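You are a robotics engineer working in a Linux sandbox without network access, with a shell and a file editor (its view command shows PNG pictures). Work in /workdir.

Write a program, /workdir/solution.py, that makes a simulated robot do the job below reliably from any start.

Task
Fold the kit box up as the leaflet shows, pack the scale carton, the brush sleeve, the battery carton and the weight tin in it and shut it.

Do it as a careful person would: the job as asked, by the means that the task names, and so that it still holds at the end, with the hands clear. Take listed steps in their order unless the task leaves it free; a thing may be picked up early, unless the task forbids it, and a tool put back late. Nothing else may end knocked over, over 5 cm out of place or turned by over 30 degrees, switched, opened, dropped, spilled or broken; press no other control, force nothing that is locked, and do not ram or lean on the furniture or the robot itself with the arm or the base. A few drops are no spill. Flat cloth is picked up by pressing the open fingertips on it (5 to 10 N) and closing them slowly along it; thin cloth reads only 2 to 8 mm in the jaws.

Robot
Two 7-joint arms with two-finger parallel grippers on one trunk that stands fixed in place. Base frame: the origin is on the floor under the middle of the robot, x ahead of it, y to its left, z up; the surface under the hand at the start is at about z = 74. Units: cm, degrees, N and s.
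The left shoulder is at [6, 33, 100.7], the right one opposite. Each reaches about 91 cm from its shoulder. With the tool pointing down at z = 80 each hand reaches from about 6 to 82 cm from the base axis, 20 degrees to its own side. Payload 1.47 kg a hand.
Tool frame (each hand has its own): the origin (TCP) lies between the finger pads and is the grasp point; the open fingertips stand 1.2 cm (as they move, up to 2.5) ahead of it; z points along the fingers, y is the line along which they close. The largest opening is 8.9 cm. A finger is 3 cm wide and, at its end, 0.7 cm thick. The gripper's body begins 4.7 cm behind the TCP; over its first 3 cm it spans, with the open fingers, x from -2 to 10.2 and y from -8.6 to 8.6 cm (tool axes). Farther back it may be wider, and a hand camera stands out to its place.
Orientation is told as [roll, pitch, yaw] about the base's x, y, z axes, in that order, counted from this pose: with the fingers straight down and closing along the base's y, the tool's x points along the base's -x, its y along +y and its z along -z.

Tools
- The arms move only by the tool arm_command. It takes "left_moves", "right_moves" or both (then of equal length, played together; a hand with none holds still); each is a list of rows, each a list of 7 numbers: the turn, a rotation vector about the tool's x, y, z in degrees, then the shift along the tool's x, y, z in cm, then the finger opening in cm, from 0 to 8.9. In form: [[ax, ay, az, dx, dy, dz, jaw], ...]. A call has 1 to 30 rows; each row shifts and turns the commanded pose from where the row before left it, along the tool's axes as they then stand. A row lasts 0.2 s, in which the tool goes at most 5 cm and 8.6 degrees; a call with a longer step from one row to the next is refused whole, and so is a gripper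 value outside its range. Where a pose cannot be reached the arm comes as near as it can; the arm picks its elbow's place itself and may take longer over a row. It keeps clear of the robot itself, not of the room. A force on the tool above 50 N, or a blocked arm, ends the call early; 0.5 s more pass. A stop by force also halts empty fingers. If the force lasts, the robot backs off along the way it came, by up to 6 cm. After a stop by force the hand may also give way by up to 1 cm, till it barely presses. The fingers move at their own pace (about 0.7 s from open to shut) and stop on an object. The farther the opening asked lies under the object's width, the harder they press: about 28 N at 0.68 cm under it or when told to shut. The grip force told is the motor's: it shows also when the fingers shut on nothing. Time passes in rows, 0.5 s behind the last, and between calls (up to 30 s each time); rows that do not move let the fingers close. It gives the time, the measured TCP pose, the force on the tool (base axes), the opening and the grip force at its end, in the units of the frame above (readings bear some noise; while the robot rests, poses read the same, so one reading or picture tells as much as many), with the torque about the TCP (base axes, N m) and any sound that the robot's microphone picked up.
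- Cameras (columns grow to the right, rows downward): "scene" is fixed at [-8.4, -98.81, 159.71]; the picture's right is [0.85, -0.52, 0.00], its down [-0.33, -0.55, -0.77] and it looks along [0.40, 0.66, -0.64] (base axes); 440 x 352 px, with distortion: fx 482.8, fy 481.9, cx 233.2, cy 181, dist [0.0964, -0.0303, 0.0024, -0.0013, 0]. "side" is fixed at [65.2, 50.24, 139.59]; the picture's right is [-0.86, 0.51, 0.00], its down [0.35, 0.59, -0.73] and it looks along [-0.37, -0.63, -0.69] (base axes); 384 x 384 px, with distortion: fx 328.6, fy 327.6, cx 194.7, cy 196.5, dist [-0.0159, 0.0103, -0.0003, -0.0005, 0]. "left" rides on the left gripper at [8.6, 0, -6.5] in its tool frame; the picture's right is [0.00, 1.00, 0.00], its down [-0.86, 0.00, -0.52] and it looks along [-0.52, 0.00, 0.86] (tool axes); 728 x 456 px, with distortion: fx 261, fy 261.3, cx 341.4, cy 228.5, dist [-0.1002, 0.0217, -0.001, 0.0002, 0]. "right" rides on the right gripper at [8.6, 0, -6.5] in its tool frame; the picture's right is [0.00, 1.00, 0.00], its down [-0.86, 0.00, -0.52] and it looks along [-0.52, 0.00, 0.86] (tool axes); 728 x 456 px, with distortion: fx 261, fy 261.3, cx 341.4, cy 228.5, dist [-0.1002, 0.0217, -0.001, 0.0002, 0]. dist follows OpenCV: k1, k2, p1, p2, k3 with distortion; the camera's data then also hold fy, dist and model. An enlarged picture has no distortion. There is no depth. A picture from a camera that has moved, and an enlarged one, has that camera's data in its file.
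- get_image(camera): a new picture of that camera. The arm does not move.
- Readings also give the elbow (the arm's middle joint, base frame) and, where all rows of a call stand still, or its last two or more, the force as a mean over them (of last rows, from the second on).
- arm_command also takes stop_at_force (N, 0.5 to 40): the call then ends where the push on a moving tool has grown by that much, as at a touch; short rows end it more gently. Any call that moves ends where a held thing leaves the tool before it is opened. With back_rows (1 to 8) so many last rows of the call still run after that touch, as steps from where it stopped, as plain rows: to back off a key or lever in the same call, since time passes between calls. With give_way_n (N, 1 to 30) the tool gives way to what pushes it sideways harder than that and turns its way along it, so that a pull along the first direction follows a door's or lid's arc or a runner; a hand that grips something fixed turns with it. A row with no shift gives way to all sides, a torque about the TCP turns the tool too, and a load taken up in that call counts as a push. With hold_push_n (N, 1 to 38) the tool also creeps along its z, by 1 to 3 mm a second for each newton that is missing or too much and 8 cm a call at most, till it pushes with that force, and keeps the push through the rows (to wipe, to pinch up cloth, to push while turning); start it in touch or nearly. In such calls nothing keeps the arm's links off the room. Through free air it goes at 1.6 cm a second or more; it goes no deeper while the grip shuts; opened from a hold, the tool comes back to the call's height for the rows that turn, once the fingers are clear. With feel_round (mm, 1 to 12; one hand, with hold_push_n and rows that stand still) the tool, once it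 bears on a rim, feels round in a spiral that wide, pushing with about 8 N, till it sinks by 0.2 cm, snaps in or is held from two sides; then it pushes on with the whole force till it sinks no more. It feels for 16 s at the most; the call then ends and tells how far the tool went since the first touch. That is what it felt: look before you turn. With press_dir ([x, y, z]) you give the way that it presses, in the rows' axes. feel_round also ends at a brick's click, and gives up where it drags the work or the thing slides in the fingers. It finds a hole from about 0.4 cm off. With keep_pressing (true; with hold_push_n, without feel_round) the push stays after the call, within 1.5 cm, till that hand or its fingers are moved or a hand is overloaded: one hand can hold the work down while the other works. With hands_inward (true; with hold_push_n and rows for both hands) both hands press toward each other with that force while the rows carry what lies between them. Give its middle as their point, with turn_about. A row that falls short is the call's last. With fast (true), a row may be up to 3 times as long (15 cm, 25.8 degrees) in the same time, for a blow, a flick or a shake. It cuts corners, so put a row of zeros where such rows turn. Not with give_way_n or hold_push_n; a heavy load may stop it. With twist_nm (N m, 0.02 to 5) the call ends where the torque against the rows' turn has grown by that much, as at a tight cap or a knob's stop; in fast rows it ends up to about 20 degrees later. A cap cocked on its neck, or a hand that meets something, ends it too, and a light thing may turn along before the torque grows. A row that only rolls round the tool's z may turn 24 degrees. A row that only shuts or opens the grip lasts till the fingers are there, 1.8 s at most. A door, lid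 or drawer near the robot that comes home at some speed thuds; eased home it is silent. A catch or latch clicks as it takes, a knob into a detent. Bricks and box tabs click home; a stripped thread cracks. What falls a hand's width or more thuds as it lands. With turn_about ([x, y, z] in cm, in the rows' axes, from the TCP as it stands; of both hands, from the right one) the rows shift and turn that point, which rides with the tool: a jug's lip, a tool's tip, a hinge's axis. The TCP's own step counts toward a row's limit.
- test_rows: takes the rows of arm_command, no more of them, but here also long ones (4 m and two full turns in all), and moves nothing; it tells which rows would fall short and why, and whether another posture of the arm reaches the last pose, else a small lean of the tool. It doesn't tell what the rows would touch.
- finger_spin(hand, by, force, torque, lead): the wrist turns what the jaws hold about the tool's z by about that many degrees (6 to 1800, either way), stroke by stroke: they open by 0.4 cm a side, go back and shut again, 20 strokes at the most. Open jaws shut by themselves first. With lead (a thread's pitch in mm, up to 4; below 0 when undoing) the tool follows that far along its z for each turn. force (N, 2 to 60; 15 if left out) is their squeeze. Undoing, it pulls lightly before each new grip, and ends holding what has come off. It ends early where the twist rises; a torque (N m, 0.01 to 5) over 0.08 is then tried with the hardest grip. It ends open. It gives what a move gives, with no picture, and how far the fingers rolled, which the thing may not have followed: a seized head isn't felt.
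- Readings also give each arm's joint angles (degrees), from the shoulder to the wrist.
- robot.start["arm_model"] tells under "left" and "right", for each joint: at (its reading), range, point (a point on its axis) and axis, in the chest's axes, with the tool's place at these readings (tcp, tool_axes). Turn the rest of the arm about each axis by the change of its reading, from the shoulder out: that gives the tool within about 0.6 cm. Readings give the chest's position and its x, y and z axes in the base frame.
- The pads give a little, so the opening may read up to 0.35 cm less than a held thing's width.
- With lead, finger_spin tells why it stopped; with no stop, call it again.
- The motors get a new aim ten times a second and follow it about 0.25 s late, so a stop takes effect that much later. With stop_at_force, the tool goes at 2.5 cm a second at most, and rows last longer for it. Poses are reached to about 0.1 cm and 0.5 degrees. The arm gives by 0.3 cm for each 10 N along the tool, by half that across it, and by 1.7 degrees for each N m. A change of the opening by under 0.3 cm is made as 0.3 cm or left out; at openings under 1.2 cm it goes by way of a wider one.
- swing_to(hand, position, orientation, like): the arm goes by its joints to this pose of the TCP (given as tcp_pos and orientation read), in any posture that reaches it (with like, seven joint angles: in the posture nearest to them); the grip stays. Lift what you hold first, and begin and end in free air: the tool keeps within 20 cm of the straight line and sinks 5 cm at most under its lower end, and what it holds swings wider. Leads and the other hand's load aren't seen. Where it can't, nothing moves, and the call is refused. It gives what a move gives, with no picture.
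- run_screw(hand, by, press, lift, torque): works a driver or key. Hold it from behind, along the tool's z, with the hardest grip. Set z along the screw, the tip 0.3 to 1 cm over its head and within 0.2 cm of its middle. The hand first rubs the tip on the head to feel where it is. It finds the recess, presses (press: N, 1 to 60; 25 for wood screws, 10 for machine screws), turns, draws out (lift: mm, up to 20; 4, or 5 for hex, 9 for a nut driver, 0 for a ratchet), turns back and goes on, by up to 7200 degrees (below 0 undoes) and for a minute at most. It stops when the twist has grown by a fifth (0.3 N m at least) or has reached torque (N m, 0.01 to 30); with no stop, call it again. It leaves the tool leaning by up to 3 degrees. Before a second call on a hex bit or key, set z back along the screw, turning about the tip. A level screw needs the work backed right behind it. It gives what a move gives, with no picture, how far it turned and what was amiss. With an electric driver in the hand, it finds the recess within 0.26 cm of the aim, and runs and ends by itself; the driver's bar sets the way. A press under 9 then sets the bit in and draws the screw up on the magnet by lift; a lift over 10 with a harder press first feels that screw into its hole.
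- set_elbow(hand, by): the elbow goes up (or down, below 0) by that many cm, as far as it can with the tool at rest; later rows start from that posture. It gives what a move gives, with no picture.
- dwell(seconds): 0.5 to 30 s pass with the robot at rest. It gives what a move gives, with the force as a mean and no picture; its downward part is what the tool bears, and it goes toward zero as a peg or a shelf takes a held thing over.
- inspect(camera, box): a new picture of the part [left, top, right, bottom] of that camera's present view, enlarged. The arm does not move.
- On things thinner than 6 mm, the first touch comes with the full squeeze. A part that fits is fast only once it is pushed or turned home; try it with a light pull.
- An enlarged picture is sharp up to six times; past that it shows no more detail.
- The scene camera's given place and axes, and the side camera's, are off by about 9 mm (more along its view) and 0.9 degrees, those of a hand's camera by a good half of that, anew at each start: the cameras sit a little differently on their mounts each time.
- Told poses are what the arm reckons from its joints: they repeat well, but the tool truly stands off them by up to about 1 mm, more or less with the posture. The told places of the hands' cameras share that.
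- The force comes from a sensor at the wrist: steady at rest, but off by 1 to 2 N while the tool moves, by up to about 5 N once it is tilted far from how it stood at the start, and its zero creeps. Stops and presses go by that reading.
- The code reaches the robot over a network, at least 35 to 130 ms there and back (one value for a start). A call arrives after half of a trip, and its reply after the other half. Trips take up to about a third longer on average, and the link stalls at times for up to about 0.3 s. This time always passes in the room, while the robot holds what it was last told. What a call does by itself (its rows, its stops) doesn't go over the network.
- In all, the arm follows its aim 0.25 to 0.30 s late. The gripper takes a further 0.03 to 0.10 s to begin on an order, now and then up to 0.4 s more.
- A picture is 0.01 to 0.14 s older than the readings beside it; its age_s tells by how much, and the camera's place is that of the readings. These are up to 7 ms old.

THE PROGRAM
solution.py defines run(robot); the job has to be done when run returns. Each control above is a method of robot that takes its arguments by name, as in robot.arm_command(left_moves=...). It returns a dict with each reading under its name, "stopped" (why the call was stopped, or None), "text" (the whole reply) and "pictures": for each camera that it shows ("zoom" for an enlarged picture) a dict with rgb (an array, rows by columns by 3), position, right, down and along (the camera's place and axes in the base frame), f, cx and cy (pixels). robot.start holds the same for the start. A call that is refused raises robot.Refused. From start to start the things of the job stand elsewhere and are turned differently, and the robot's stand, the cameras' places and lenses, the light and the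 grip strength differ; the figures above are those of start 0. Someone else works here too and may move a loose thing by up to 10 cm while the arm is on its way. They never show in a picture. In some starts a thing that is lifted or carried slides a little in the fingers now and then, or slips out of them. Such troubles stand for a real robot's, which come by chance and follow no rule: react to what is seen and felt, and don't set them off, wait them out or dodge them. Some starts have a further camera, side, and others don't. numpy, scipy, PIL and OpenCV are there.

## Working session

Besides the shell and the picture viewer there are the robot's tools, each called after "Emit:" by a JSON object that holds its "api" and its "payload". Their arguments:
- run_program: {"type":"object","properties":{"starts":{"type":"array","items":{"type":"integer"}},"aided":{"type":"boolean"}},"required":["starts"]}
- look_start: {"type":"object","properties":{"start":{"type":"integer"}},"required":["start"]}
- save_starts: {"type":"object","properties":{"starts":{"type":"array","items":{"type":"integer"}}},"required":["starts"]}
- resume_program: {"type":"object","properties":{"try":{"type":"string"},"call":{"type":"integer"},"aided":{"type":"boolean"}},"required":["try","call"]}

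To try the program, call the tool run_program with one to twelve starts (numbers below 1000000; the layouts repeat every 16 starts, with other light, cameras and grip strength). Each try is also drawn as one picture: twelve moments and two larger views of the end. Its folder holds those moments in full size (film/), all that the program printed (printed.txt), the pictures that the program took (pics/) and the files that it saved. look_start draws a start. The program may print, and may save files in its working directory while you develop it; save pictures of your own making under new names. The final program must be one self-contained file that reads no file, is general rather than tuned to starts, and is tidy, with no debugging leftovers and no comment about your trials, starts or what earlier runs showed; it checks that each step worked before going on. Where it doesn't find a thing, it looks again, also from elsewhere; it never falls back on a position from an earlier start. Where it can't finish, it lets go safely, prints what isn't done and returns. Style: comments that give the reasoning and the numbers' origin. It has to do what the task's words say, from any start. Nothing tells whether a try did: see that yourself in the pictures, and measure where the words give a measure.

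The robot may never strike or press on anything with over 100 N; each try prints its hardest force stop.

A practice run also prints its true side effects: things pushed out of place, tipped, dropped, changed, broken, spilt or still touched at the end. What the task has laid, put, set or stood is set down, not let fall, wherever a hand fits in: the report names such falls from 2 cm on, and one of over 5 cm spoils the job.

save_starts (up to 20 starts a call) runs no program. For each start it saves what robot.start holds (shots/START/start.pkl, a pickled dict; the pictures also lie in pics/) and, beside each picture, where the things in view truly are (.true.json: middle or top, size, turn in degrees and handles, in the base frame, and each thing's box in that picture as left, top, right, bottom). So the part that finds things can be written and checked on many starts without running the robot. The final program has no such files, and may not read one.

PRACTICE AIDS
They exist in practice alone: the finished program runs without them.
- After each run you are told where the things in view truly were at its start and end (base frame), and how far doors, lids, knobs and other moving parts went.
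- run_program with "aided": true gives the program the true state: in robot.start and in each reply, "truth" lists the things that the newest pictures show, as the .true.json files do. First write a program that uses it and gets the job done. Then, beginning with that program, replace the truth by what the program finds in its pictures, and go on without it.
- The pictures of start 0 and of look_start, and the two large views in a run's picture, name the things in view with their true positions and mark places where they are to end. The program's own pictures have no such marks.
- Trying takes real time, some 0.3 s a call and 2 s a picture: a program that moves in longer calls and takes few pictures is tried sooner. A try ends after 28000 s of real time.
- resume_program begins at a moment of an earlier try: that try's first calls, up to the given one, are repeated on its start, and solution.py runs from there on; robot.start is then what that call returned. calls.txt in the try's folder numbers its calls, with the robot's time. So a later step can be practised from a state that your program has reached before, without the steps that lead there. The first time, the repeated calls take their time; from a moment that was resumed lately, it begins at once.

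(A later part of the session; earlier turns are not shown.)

```bash
cd /workdir && cat lib.py
```

```text
import numpy as np, pickle, cv2, re
from PIL import Image
from scipy.spatial.transform import Rotation as Rot
np.set_printoptions(precision=2,suppress=True,linewidth=200)
R0=np.diag([-1.,1.,-1.]); UP=np.array([0,0,1.]); TZ=74.0
SH={'left':np.array([6,33.]),'right':np.array([6,-33.])}
def A(*a): return np.array(a,float)
def unit(v): v=np.asarray(v,float); return v/np.linalg.norm(v)
def rot(axis,deg): return Rot.from_rotvec(unit(axis)*np.radians(deg)).as_matrix()
def sin(a): return np.sin(np.radians(a))
def cos(a): return np.cos(np.radians(a))
def rpy2R(o): return Rot.from_euler('xyz',o,degrees=True).as_matrix()@R0
def R2rpy(R): return Rot.from_matrix(R@R0).as_euler('xyz',degrees=True)
def frame(z,x):
    z=unit(z); x=np.asarray(x,float); x=unit(x-z*(x@z)); return np.stack([x,np.cross(z,x),z],1)
def hand(cam,lean_to=None,lean=0):
    """fingers down, camera toward cam; then the wrist leans toward lean_to"""
    R=frame(-UP,cam)
    return rot(np.cross(UP,lean_to),lean)@R if lean else R
def tipz(w):
    s=(w/2+2.6-3.5)/5.5
    return 5.9098+5.5*np.sqrt(1-s*s)+6.1-15.0
def tips(w,sides=(-1,1)):
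    zt=tipz(w); k=w/2
    return np.array([(sx*(1.2+0.4*sin(a)),sy*(k+t),zt-0.4+0.4*cos(a)) for sy in sides for sx in(-1,1) for t in(0,0.6) for a in(0,22,45,68,90)]+[(sx*0.8,sy*(k+1.3),zt-0.8) for sy in sides for sx in(-1,1)])
def lowest(p,R,w):
    zt=tipz(w); k=w/2
    pts=[(x,y*sy,z) for sy in(-1,1) for x,y,z in [(0.8,5.3+k*0.8,zt-6-k*0.4),(-0.8,5.3+k*0.8,zt-6-k*0.4),(2.2,5.3,-4.6),(-2.2,5.3,-4.6),(9.6,1.6,-6.2),(11.4,1.6,-8.7),(-5.8,1.6,-8)]]
    return (p+np.vstack([pts,tips(w)])@R.T)[:,2].min()
class Bot:
    def __init__(s,robot):
        s.r=robot; s.last=robot.start; s.truth={}; s.cmd={}; s.jaw={}
        s.note(robot.start)
        for h in('left','right'): s.sync(h); s.jaw[h]=min(8.9,max(0,s.last[h+'_grip_width']+0.02))
        s.see()
    def note(s,r):
        if 'left_tcp_pos' in r: s.last=r
        for t in r.get('truth') or []: s.truth[t['name']]=t
        return r
    def pose(s,h): return A(*s.last[h+'_tcp_pos']),rpy2R(s.last[h+'_orientation'])
    def sync(s,h): s.cmd[h]=s.pose(h)
    def F(s,h): return A(*s.last[h+'_force'])
    def rows(s,paths,step=4.0,turn=8.0):
        n=len(next(iter(paths.values()))); out={h:[] for h in paths}; cur={h:s.cmd[h]+(s.jaw[h],) for h in paths}; ends={h:[] for h in paths}
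        for i in range(n):
            k=1
            for h in paths:
                p,R,j=paths[h][i]; k=max(k,int(np.ceil(np.linalg.norm(p-cur[h][0])/step-1e-6)),int(np.ceil(np.degrees(Rot.from_matrix(cur[h][1].T@R).magnitude())/turn-1e-6)))
            for h in paths:
                p,R,j=paths[h][i]; p0,Ra,j0=cur[h]; rv=Rot.from_matrix(Ra.T@R).as_rotvec()/k; Rc=Ra
                if j is None: j=j0
                for m in range(k):
                    out[h].append([float(x) for x in (*np.degrees(rv),*(Rc.T@(p-p0)/k),j)]); Rc=Rc@Rot.from_rotvec(rv).as_matrix()
                    ends[h].append((p0+(p-p0)*(m+1)/k,Rc,j))
                cur[h]=(p,R,j)
        return out,ends
    def go(s,paths,step=4.0,turn=8.0,free=False,**kw):
        out,ends=s.rows(paths,step,turn); n=len(next(iter(out.values())))
        if 'stop_at_force' not in kw and 'hold_push_n' not in kw:
            for h in ends:
                z=min(lowest(*e) for e in ends[h])
                if z<73.3: print('FLOOR',h,z); raise SystemExit
        for a in range(0,n,30):
            r=s.note(s.r.arm_command(**{h+'_moves':out[h][a:a+30] for h in out},**kw))
            for h in out:
                e=ends[h][min(a+30,n)-1]; s.cmd[h]=e[:2]; s.jaw[h]=e[2]
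                if r['stopped'] or 'hold_push_n' in kw: s.sync(h)
            bad=[k+': '+str(r[k])[:250] for k in r if 'reach' in k or 'short' in k or 'clear' in k]
            if bad: print('SHORT',bad); s.log('short',h); raise SystemExit
            for k in r:
                if 'sound' in k or 'heard' in k: print('SOUND',k,r[k])
            if r['stopped']:
                if 'left the tool' in r['stopped'] and not free:
                    k=a+int(re.search(r'row (\d+)',r['stopped']).group(1))-1; print('(left the tool)')
                    return s.go({h:ends[h][k:] for h in ends},step,turn,**kw)
                if 'stop_at_force' not in kw and not free: print('STOP',r['stopped']); s.log('stop',h); raise SystemExit
                break
        return r
    def move(s,h,p=None,R=None,j=None,**kw):
        return s.go({h:[(s.cmd[h][0] if p is None else A(*p),s.cmd[h][1] if R is None else R,j)]},**kw)
    def shift(s,h,d,**kw): return s.move(h,s.cmd[h][0]+d,**kw)
    def travel(s,h,p,R,j=None):
        """free move; the roll goes the way round that keeps the camera from pointing at the shoulder"""
        def split(p,R):
            ax=np.cross(-UP,R[:,2]); n=np.linalg.norm(ax); rv=ax/n*np.arctan2(n,-R[2,2]) if n>1e-9 else ax
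            x=Rot.from_rotvec(-rv).apply(R[:,0]); d=SH[h]-p[:2]; sh=np.degrees(np.arctan2(d[1],d[0]))%360
            return rv,sh+(np.degrees(np.arctan2(x[1],x[0]))-sh)%360
        p0,Ra=s.cmd[h]; (r0,y0),(r1,y1)=split(p0,Ra),split(p,R)
        n=max(1,int(np.ceil(max(np.linalg.norm(p-p0)/3.5,(abs(y1-y0)+np.degrees(np.linalg.norm(r1-r0)))/7.9))))
        path=[(p0+(p-p0)*t,Rot.from_rotvec(r0+(r1-r0)*t).as_matrix()@frame(-UP,A(cos(y0+(y1-y0)*t),sin(y0+(y1-y0)*t),0)),j) for t in np.arange(1,n+1)/n]
        s.go({h:path}); s.sync(h); s.move(h,p,R)
    def dwell(s,t): return s.note(s.r.dwell(seconds=t))
    def pic(s,cam,name=None,box=None):
        r=s.note(s.r.inspect(camera=cam,box=box) if box else s.r.get_image(camera=cam)); p=r['pictures']['zoom' if box else cam]
        if name: Image.fromarray(p['rgb']).save(name+'.png'); pickle.dump(dict(p,truth=s.truth,read={k:v for k,v in s.last.items() if k.startswith(('left_','right_'))}),open(name+'.pkl','wb'))
        return p
    def see(s):
        t=s.truth['kit box']; s.c=A(t['centre'][0],t['centre'][1],TZ); s.B=rot(UP,t['yaw']+180)
    def W(s,*p): return s.c+s.B@A(*p).ravel()
    def L(s,p): return s.B.T@(p-s.c)
    def bgo(s,h,path,**kw): return s.go({h:[(s.W(p),s.B@R,j) for p,R,j in path]},**kw)
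    def ang(s):
        t=s.truth['kit box']
        now={''.join(w[0] for w in n.split()[2:]) if n!='kit box lid' else 'lid':round(t['now']) for n,t in sorted(s.truth.items()) if 'now' in t}; now['box']=(*t['centre'][:2],round(t['yaw']),t['tilt'])
        old=getattr(s,'told',{}); s.told=now
        return ' '.join(f'{k}={v}' for k,v in now.items() if old.get(k,0)!=v)
    def log(s,tag,h):
        print(tag,f"t{s.last['time']:.0f}",s.L(s.pose(h)[0]).round(1),"F",(s.B.T@s.F(h)).round(),f"w{s.last[h+'_grip_width']} g{s.last[h+'_gripper_force']:.0f}",s.ang())
U=A(1,0,0); V=A(0,1,0)
def hold(b,h,u,v,to,lean=45,w=3.0,force=35,z=0.3,cam=None):
    R=hand(-to if cam is None else cam,to,lean); T=tips(w)@R.T; low=T[T[:,2]<T[:,2].min()+1e-6].mean(0)
    p=A(u,v,z)-low
    b.travel(h,b.W(p+A(0,0,12)),b.B@R,w); b.move(h,b.W(p+A(0,0,0.4)))
    kw=dict(hold_push_n=force,keep_pressing=True,press_dir=list(R.T@-UP))
    b.go({h:[b.cmd[h]+(None,)]*10},**kw)
    b.go({h:[(b.cmd[h][0]+b.F(h)*A(1,1,0)/20,b.cmd[h][1],None)]*4},**kw); b.log('hold',h); b.see()
def unhold(b,h):
    b.go({h:[b.cmd[h]+(None,)]*3},hold_push_n=1,press_dir=list(b.cmd[h][1].T@-UP)); b.shift(h,A(0,0,2),free=True); b.sync(h); b.shift(h,A(0,0,11)); b.log('unhold',h)
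def stroke(b,h,E,e,L,cam,force,angles,w=4.0,lean=6,gap=0.6,high=6):
    R=hand(cam,e,lean); sy=np.sign(R[:,1]@e); pad=R@A(0,sy*w/2,tipz(w)); p0=E+e*gap-pad
    b.travel(h,b.W(p0+UP*high),b.B@R,w); b.move(h,b.W(p0+UP*0.35)); zero=b.F(h)
    down=dict(hold_push_n=6,press_dir=list(R.T@-UP),free=True)
    b.go({h:[b.cmd[h]+(None,)]*4},**down)
    b.shift(h,b.B@-e*(gap+0.1+force/16),step=0.12,**down); f0=b.B.T@b.F(h)
    kw=dict(hold_push_n=force,press_dir=list(R.T@-e),free=True); arc=lambda a:b.B@(e*cos(a)+UP*sin(a))*L
    n=0
    for a0,a1 in zip([0]+angles,angles):
        p=b.cmd[h][0]-arc(a0); r=b.go({h:[(p+arc(a),b.cmd[h][1],None) for a in np.linspace(a0,a1,min(int(L*(a1-a0)/8),30))]},**kw)
        b.log(f'stroke {force} {a1} {f0[:2]@e[:2]:.1f} {r["stopped"]}',h)
        if np.linalg.norm(b.F(h)-zero)<1.3: break
        n+=1
    p=b.L(b.cmd[h][0]); b.move(h,b.W(p+e*((p0-p)@e)),step=0.7,free=True); b.shift(h,UP*1,free=True); b.sync(h); b.see()
    return n
def lift(b,h,H,e,L,cam,L1=None):
    E=H*A(1,1,0)+e*L
    for k in range(4):
        if stroke(b,h,E,e,L1 or L,cam,13,[25,40])<1: continue
        if stroke(b,h,E,e,L,cam,5,[35,62])==2: return
    raise SystemExit
def push_pose(H,e,L,a,r,R,w=0.0):
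    """leading finger against the outer face of a flap standing at a degrees"""
    t=e*cos(a)+UP*sin(a); n=e*sin(a)-UP*cos(a); sy=-np.sign(R[:,1]@e)
    if a<=90:
        E=H+t*L+n*0.15; over=min(E[2]-0.2,np.interp(a,[40,90],[2.4,L-r+0.8]))
        return E-e*np.interp(a,[15,30,60,90],[0,0.3,0.3,0])-R@A(0,sy*(w/2+1.3),tipz(w)-over),R,w
    T=tips(w,(sy,))@R.T; d=T@n; k=T[d<d.min()+0.2].mean(0); k=k+n*(d.min()-k@n)
    return H+t*r+n*0.15-k,R,w
def push_over(b,h,H,e,L,cam,top,r,wait,trail=0):
    R=hand(cam); at=lambda a:push_pose(H,e,L,a,r,hand(cam,e,np.interp(a,[90,150],[0,trail])))
    p=at(15)[0]+e*0.8; b.bgo(h,[(p+UP*7,R,0.0),(p,R,0.0)],step=2)
    q=b.bgo(h,[at(a) for a in range(15,91,5)]); q=b.bgo(h,[at(a) for a in list(range(95,int(top),5))+[top]],stop_at_force=25); b.log(f'{top} {q["stopped"]}',h)
    b.dwell(wait)
    b.bgo(h,[at(a) for a in range(int(top),69,-8)]); b.shift(h,UP*6); b.log('rest',h); b.see()
def side(b,sg,wait=12):
    h='right'; H=A(sg*9.65,-3,0.15); e=U*sg
    lift(b,h,H,e,5.35,-V)
    push_over(b,h,H,e,5.35,-V,150,4.4,wait)
def ear(b,h,sg,ev,top,wait,z=0.65,r=4.3):
    H=A(sg*9.65,ev*7.33,0); n0=U*-sg; t0=V*ev
    def at(a,du=0):
        t=t0*cos(a)+n0*sin(a); n=n0*cos(a)-t0*sin(a); R=hand(V*ev,-n,10)
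        T=tips(0)@R.T; low=T[:,2].min(); T[:,2]=0; d=T@n; k=np.exp((d-d.max())/0.15); k=k@T/k.sum(); k=k+n*(d.max()-k@n)
        return (H+t*r-n*0.15-k-n0*du+UP*(z-low),R,0.0)
    p,R,_=at(0,2.4); b.travel(h,b.W(p+UP*8),b.B@R,0.0); b.bgo(h,[(p,R,0.0)],stop_at_force=8)
    for path in ([at(0,1.3)]+[at(a) for a in range(0,41,10)],[at(a) for a in range(50,91,10)],[at(a) for a in list(range(100,int(top),10))+[top]]):
        r_=b.bgo(h,path,step=1,stop_at_force=15); b.log(f'ear {r_["stopped"]}',h)
        if r_['stopped']: raise SystemExit
    b.dwell(wait)
    b.bgo(h,[at(a) for a in range(int(top),59,-15)],step=1.5); b.shift(h,UP*8); b.log('rest',h); b.see()
def prj(pic,P):
    d=P-pic['position']; z=d@pic['along']; return A(pic['f']*(d@pic['right'])/z+pic['cx'],pic['f']*(d@pic['down'])/z+pic['cy'])
def zoom(b,cam,P,half,name):
    q=prj(b.pic(cam),P); b.pic(cam,name,[int(q[0]-half),int(q[1]-half),int(q[0]+half),int(q[1]+half)])
def touch(P,n,R,w=0.0):
    """TCP pose whose closed tip touches the plane (P, outer normal n) at P"""
    T=tips(w)@R.T; d=T@n; k=np.exp(-(d-d.min())/0.12); k=k@T/k.sum(); k=k+n*(d.min()-k@n)
    return P-k,R,w
def vz(a): return A(0,cos(a),sin(a))
def prefold(b,u=0.0,a=80,top=125):
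    h='left'; H=A(u,7.65,0.15); R=hand(U); at=lambda x:push_pose(H,V,11.2,x,9.8,R)
    p=at(12)[0]+V*0.8; b.bgo(h,[(p+UP*10,R,0.0),(p,R,0.0)],step=2); b.bgo(h,[at(x) for x in range(12,a+1,4)]); b.log('fw',h)
    at=lambda T:touch(H+5.33*vz(a)+0.69*vz(a+min(T/2,45))+np.interp(T,[0,90],[4.2,4.0])*vz(a+T)+0.15*vz(a+T-90),vz(a+T-90),R)
    for T0 in range(0,top,25):
        r=b.bgo(h,[at(T) for T in range(T0+5,min(T0+25,top)+1,5)],stop_at_force=15); b.log(f'{min(T0+25,top)} {r["stopped"] and "stop"}',h)
        if r['stopped'] or b.F(h)[2]>18: break
    b.dwell(10)
    b.bgo(h,[at(T) for T in range(T0+15,44,-15)]); b.bgo(h,[(A(u,11,16),R,0.0)],step=1.5); b.log('rest',h)
def chain(fw,wt,iw,r,u=0.0): return A(u,7.65,0.15)+5.33*vz(fw)+0.69*vz(fw+wt)+r*vz(fw+wt+iw)
def crease_inner(b,top=125):
    h='left'; at=lambda fw,wt,iw,w,r=5.2:(chain(fw,wt,iw,r),hand(U,V,90-fw-wt-iw),w)
    p,R,_=at(38,0,0,8,6.4); R=hand(U,V,45)
    b.bgo(h,[(p-R[:,2]*6+UP*2,R,8.0),(p,R,8.0)],step=2); b.log('round',h)
    b.bgo(h,[at(a,0,0,w,r) for a,w,r in zip(np.linspace(44,52,6),np.linspace(7,1.5,6),np.linspace(6.2,5.2,6))]); b.move(h,j=0.0); b.log('grip',h)
    for t0 in(0,.2,.4,.6,.8):
        r=b.bgo(h,[at(np.interp(t,[0,0.6],[52,8]),5*t,top*t,0.0) for t in t0+np.arange(1,6)/25],stop_at_force=20); b.log(f'{t0} {r["stopped"]}',h)
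    b.dwell(8); b.pic('right','iw')
    b.bgo(h,[at(np.interp(t,[0.3,1],[8,55]),5,np.interp(t,[0,0.6],[top,70]),0.0) for t in np.arange(1,16)/15]); b.log('raised',h); b.dwell(3)
    b.bgo(h,[at(a,5,70,0.0) for a in(50,45,40,35)]); b.log('back',h)
    b.move(h,j=4.0); b.shift(h,-b.cmd[h][1][:,2]*6); b.log('rest',h); b.see()
def pinch(b,u=3.0,tilt=12):
    h='left'
    def outer(P,th,w):
        R=hand(U,V,th); R=R@rot(A(0,1,0),tilt*np.sign(R[:,1]@V)) if tilt else R
        return P+U*u-R@A(0,np.sign(R[:,1]@V)*w/2,tipz(w)),R,float(w)
    wall=lambda a,s:A(0,7.65,0.15)+s*vz(a)+0.15*vz(a-90)
    P=wall(22,4.2); p,R,w=outer(P,48,8.9)
    b.bgo(h,[(p-R[:,2]*6+UP*6,R,8.9),(p-R[:,2]*4,R,8.9),(p,R,8.9)],step=2); b.log('in',h)
    b.bgo(h,[outer(wall(a,np.interp(a,[22,60],[4.2,3.2])),np.interp(a,[40,90],[48,42]),8.9) for a in range(30,89,4)]); b.log('up',h); b.pic('left','up')
    def at(T):
        wt=np.interp(T,[120,180],[20,55]); P=chain(89,wt,T-wt,np.interp(T,[90,180],[3.9,3.2]))+0.15*vz(T); th=np.interp(T,[50,90,130,170],[48,34,16,0]); w=(7.8-P[1])/cos(th)
        return outer(P+w*vz(-th),th,w)
    for rng in(range(45,91,5),range(95,121,5),range(125,151,5),range(155,166,5),(170,175),(180,180,180)):
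        r=b.bgo(h,[at(T) for T in rng],step=1,stop_at_force=20); b.log(rng[-1],h)
        if r['stopped']: print(r['stopped']); b.pic('right','jam'); raise SystemExit
def press(b):
    h='right'; unhold(b,h)
    R=hand(-V,-U,35); p,_,_=touch(A(-5.5,7.2,5.95),UP,R)
    b.travel(h,b.W(-9,-6,18),b.B@R,0.0); b.bgo(h,[(p+UP*4+A(-1,-4,0),R,0.0),(p+UP*2,R,0.0),(p+UP*0.3,R,0.0)],step=2)
    for f in(10,20,25,30,38):
        r=b.go({h:[b.cmd[h]+(None,)]*5},hold_push_n=f,press_dir=list(R.T@-UP)); b.log(f,h)
        if r.get('heard'): break
    b.log('   left','left')
    b.shift(h,UP*2,free=True); b.sync(h); b.shift(h,A(-4,0,4)); b.log('up',h)
    b.move('left',j=4.0); b.log('open','left'); b.shift('left',UP*8); b.log('off','left')
def nudge(b,h,sg,v,cam):
    R=hand(cam); p=A(sg*(9.8+1.3),v,3.5+2.5)
    b.bgo(h,[(p+A(sg*2,0,6),R,0.0),(p+A(sg*2,0,0),R,0.0)]); b.bgo(h,[(p-U*sg*0.3,R,0.0)],step=0.4,stop_at_force=8); b.log('nudge',h)
    b.bgo(h,[(p+A(sg*1.5,0,0),R,0.0),(p+A(sg*1.5,0,6),R,0.0)]); b.log('rest',h)
def precrease(b):
    h='left'; E=A(0,18.87,0); H=A(0,12.98,0.15)
    stroke(b,h,E,V,5.9,U,13,[25,40]); stroke(b,h,E,V,5.9,U,13,[35,50])
    push_over(b,h,H,V,5.9,U,125,4.3,10); b.pic('right','pre')
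    stroke(b,h,A(0,13.3,0),V,5.6,U,5,[35,62],w=5,gap=2,high=8); b.log('raised',h)
def drag(b,c,yaw):
    """both hands press and slide the blank to centre c, yaw"""
    pts={'right':A(0,-17,0.3),'left':A(0,10,0.3)}; Rs={'left':hand(V),'right':hand(-V)}
    for h in pts: b.travel(h,b.W(pts[h]+UP*12),b.B@Rs[h],0.0)
    b.go({h:[(b.W(pts[h]+UP*(tipz(0)+0.4)),b.cmd[h][1],None)] for h in pts})
    b.go({h:[b.cmd[h]+(None,)]*6 for h in pts},hold_push_n=12); b.log('press','left'); b.log('press','right')
    c0=b.c; y0=np.degrees(np.arctan2(b.B[1,0],b.B[0,0])); c=A(c[0],c[1],TZ)
    n=int(max(np.linalg.norm(c-c0),abs(yaw-y0)*0.3)/0.5)+1
    b.go({h:[(c0+(c-c0)*t+rot(UP,(yaw-y0)*t+1e-9)@(b.cmd[h][0]-c0),rot(UP,(yaw-y0)*t+1e-9)@b.cmd[h][1],None) for t in np.arange(1,n+1)/n] for h in pts},hold_push_n=12)
    b.log('dragged','left'); b.log('dragged','right')
    b.go({h:[(b.cmd[h][0]+UP*k,b.cmd[h][1],None) for k in(1,10)] for h in pts})
    for h in pts: b.sync(h)
    b.see()
def wing(b,sg,top=150,wait=12):
    h='right'; H=A(sg*9.15,-22.5,0.15); e=U*sg
    lift(b,h,H,e,4.35,-V); push_over(b,h,H,e,4.35,-V,top,3.5,wait)
def flap(b,top=122):
    h='right'; H=A(-2,-27.2,0.15)
    lift(b,h,H,-V,4.5,U); push_over(b,h,H,-V,4.5,U,top,3.6,8,30)
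def bz(a): return A(0,-cos(a),sin(a))
def back(bw,lid,r,u=0.0): return A(u,-7.63,0.15)+5.3*bz(bw)+r*bz(bw+lid)
def raise_back(b):
    h='right'; at=lambda a,th,w,r=4.5:(back(a,0,14.27,-2)+r*bz(th),hand(U,V,th-90),w)
    p,R,_=at(0,75,6.0,5.4); b.travel(h,b.W(p-R[:,2]*6),b.B@R,6.0); b.bgo(h,[(p,R,6.0)],step=2); b.bgo(h,[at(0,75,3.0,4.9),at(0,75,0.0,4.5),at(0,75,0.0,4.5)]); b.log('grip',h)
    b.bgo(h,[at(a,75+a*.9,0.0) for a in range(3,55,3)]); b.log('lifted',h); b.dwell(3)
    b.bgo(h,[at(a,72+a,0.0) for a in range(50,22,-4)]); b.log('back',h)
    b.move(h,j=4.0); b.shift(h,-b.cmd[h][1][:,2]*5); b.log('rest',h)
    lid_push(b,20,110); b.dwell(10); b.log('held',h)
    b.bgo(h,[lid_at(a) for a in range(100,39,-10)]); b.shift(h,UP*6); b.log('rest',h)
def lid_at(a,u=-3.5):
    R=hand(U,-V,np.interp(a,[100,160],[0,30])); lid=max(a-90,min(12,a/5)); H=back(a-lid,lid,0,u)
    return push_pose(H,-V,14.4,a,np.interp(a,[90,170],[13.2,10.5]),R)
def lid_push(b,a0,a1):
    h='right'; p,R,_=lid_at(a0-8); p=p-V*1.5
    b.travel(h,b.W(p+UP*9),b.B@R,0.0); b.bgo(h,[(p,R,0.0)],step=2)
    r=b.bgo(h,[lid_at(a) for a in range(a0-8,a1+1,3)],step=1.5); b.log(a1,h)
def steady(b): hold(b,'left',3,7.3,V,25,0.0,z=5.65,cam=V)
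GOALS={'scale carton':(-3.8,-0.3,0,5.6),'brush sleeve':(1.9,-0.3,0,2.2),'battery carton':(6.0,-3.1,90,2.4),'weight tin':(6.0,1.9,90,4.2)}
def pack(b,name):
    h='left'; t=b.truth[name]; b.travel(h,A(*t['centre'][:2],88),hand(V)); b.pic('left'); t=b.truth[name]; gu,gv,turn,w=GOALS[name]; R=hand(rot(UP,t['yaw']%180)@U)
    p=A(*t['centre'][:2],74.9+0.8+tipz(w)); b.travel(h,p+UP*8,R,w+2.4); b.move(h,p,step=2)
    b.move(h,j=w+0.3); b.move(h,j=w-0.3); b.log('grip '+name,h); b.dwell(1); f=b.F(h); b.shift(h,UP*8,step=2); b.dwell(1); print('weight',f-b.F(h))
    if b.last['left_grip_width']<w-0.2: return pack(b,name)
    q=b.W(gu,gv,0.3+0.8+tipz(w)); R=b.B@hand(U if turn else V); b.travel(h,A(q[0],q[1],p[2]+8),R); b.log('over',h)
    r=b.move(h,q+UP*0.5,step=1.5); r=b.move(h,q-UP*0.3,step=0.2,stop_at_force=3); b.log(f'down {r["stopped"]}',h)
    b.move(h,j=w+0.6); b.shift(h,UP*8,step=2); b.log('up',h); print(b.L(A(*b.truth[name]['centre'])),b.truth[name]['yaw'])
def shut(b):
    h='right'; lid_push(b,42,100)
    def on(a0,a1):
        r=b.bgo(h,[lid_at(a) for a in range(a0+2,a1+1,2)],stop_at_force=15); b.log(f'{a1} {r["stopped"]}',h)
        if r['stopped']: b.pic('right','jam'); raise SystemExit
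    on(100,124)
    b.go({'left':[b.cmd['left']+(None,)]*3},hold_push_n=1,press_dir=list(b.cmd['left'][1].T@-UP)); b.shift('left',UP*0.6,free=True); b.sync('left'); b.log('off','left'); b.pic('right'); b.see()
    R=hand(V,V,10); tk=lambda v:(A(3,v,6.15)-R@A(-1.6,0,2.5),R,0.0)
    b.bgo('left',[tk(11)],step=1); on(124,140); on(140,156)
    b.bgo('left',[tk(5.8)],step=0.4); b.log('tuck','left'); b.pic('right','tuck'); on(156,162); on(162,168)
    b.bgo('left',[tk(10)],step=1); b.shift('left',b.B@A(0,3,5)); b.log('off','left')
    for f in(5,10,20,20):
        b.go({h:[(b.cmd[h][0]+b.F(h)*A(1,1,0)/20,b.cmd[h][1],None)]*8},hold_push_n=f,press_dir=list(b.cmd[h][1].T@-UP)); b.log(f,h)
    b.dwell(10); b.log('held',h)
    b.go({h:[b.cmd[h]+(None,)]*3},hold_push_n=1,press_dir=list(b.cmd[h][1].T@-UP)); b.shift(h,UP*2,step=0.1,free=True); b.sync(h); b.shift(h,UP*12); b.log('end',h); b.dwell(30); b.pic('right'); b.log('end',h)
```

```bash
cd /workdir && cat mk.sh && cat exp/e12.py && echo ------- && cat exp/e13.py && echo ------ && cat vis.py && cat lay.py && cat clear.py && ls
```

```text
#!/bin/sh
cat /workdir/lib.py "$@" > /workdir/solution.py
def run(robot):
    b=Bot(robot); h='right'
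    drag(b,(46,-19),-4)
    b.travel(h,b.W(-13,-12,20),b.B@hand(-V),0.0)
    hold(b,'left',0,4,V,w=0.0)
    side(b,-1)
    b.shift(h,UP*6); b.move(h,b.W(-8,-10,20)); b.move(h,b.W(14,-10,20))
    side(b,1)
    b.move(h,b.W(10,-12,16))
    ear(b,h,1,-1,148,8)
    ear(b,h,-1,-1,148,8)
    unhold(b,'left'); b.travel('left',b.W(0,20,20),b.B@hand(V),0.0)
    b.move(h,b.W(0,-14,18)); hold(b,'right',0,-4.5,-V,30,0.0,cam=U)
    ear(b,'left',1,1,140,8)
    ear(b,'left',-1,1,140,8)
    lift(b,'left',A(0,7.65,0.15),V,11.22,U,5.9)
    prefold(b); pinch(b)
-------
def run(robot):
    b=Bot(robot); b.jaw={'left':0.0,'right':0.0}; h='right'
    b.pic('scene'); b.see()
    b.shift(h,UP*5); b.move(h,b.W(8,-32,18)); flap(b)
    unhold(b,'left'); steady(b); raise_back(b); unhold(b,'left')
    b.pic('scene'); b.see()
    for n in GOALS: pack(b,n)
    b.see(); steady(b); shut(b)
------
import numpy as np, cv2, pickle, json
from PIL import Image
def project(pic,P):
    P=np.asarray(P,float); d=P-np.asarray(pic['position'])
    z=d@np.asarray(pic['along']); x=d@np.asarray(pic['right'])/z; y=d@np.asarray(pic['down'])/z
    if 'dist' in pic:
        k1,k2,p1,p2,k3=pic['dist']; r2=x*x+y*y; g=1+k1*r2+k2*r2**2+k3*r2**3
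        x,y=x*g+2*p1*x*y+p2*(r2+2*x*x), y*g+p1*(r2+2*y*y)+2*p2*x*y
    return np.stack([pic['f']*x+pic['cx'],pic.get('fy',pic['f'])*y+pic['cy']],-1)
def ortho(pic,c,yaw,ur,vr,s,z):
    a=np.radians(yaw); eu=np.array([np.cos(a),np.sin(a),0]); ev=np.array([-np.sin(a),np.cos(a),0])
    u=np.arange(ur[0],ur[1],1/s); v=np.arange(vr[0],vr[1],1/s)
    U,V=np.meshgrid(u,v,indexing='ij')
    P=np.array([c[0],c[1],z])+U[...,None]*eu+V[...,None]*ev
    q=project(pic,P).astype(np.float32)
    return cv2.remap(pic['rgb'],q[...,0],q[...,1],cv2.INTER_CUBIC)
def load(path):
    d=json.load(open(path.replace('.png','.json'))); d['rgb']=np.array(Image.open(path).convert('RGB')); return d
import json,glob,numpy as np
def truth(s):
    T={}
    for f in glob.glob(f'shots/{s}/pics/*.true.json'):
        d=json.load(open(f))
        for t in (d if isinstance(d,list) else d.get('things',d)): T[t['name']]=t
    return T
import numpy as np
from scipy.spatial import cKDTree
from lib import *
def box(x,y,z,s=0.6):
    g=[np.linspace(a,b,max(2,int((b-a)/s)+1)) for a,b in(x,y,z)]; P=np.stack(np.meshgrid(*g),-1).reshape(-1,3)
    return P[np.any([np.isin(P[:,i],(g[i][0],g[i][-1])) for i in range(3)],0)]
def cloud(p,R,w):
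    zt=tipz(w); k=w/2; parts=[box((-2.2,2.2),(-5.3,5.3),(-12,-4.6)),box((-3.8,3.8),(-4.5,4.5),(-22,-12)),box((-5.8,-3.3),(-1.6,1.6),(-12.5,-8)),box((7.5,11.3),(-1.6,1.6),(-10,-6.3)),box((2,8),(-1,1),(-12,-8))]
    for sy in(-1,1):
        parts+=[box((-1.6,1.6),sorted((sy*k,sy*(k+0.6))),(zt-3.9,zt)),box((-.8,.8),sorted((sy*k,sy*(k+1.3))),(zt-3.9,zt-0.8))]
        parts+=[box((-1.6,1.6),sorted((sy*k,sy*(k+1.3+t*(4.0-0.2*k)))),(zt-3.9-t*2.1-0.3,zt-3.9-t*2.1)) for t in(0.3,0.6,1)]
    return p+np.vstack(parts)@R.T
def gap(a,b): return cKDTree(cloud(*a)).query(cloud(*b))[0].min()
if __name__=='__main__':
    for ul in(0,3,4,5):
        L=(A(ul,7.3,4.2),hand(U),1.0)
        print(ul,[(lean,round(gap(L,touch(A(-6.5,7.2,5.95),UP,hand(-V,unit(d),lean))),1)) for d in(-U-0.5*V,-U-V,-V) for lean in(25,35)])
clear.py
exp
last.sh
lay.py
lib.py
mk.sh
mont.py
pics
runs
shots
solution.py
start0
v
vis.py
```

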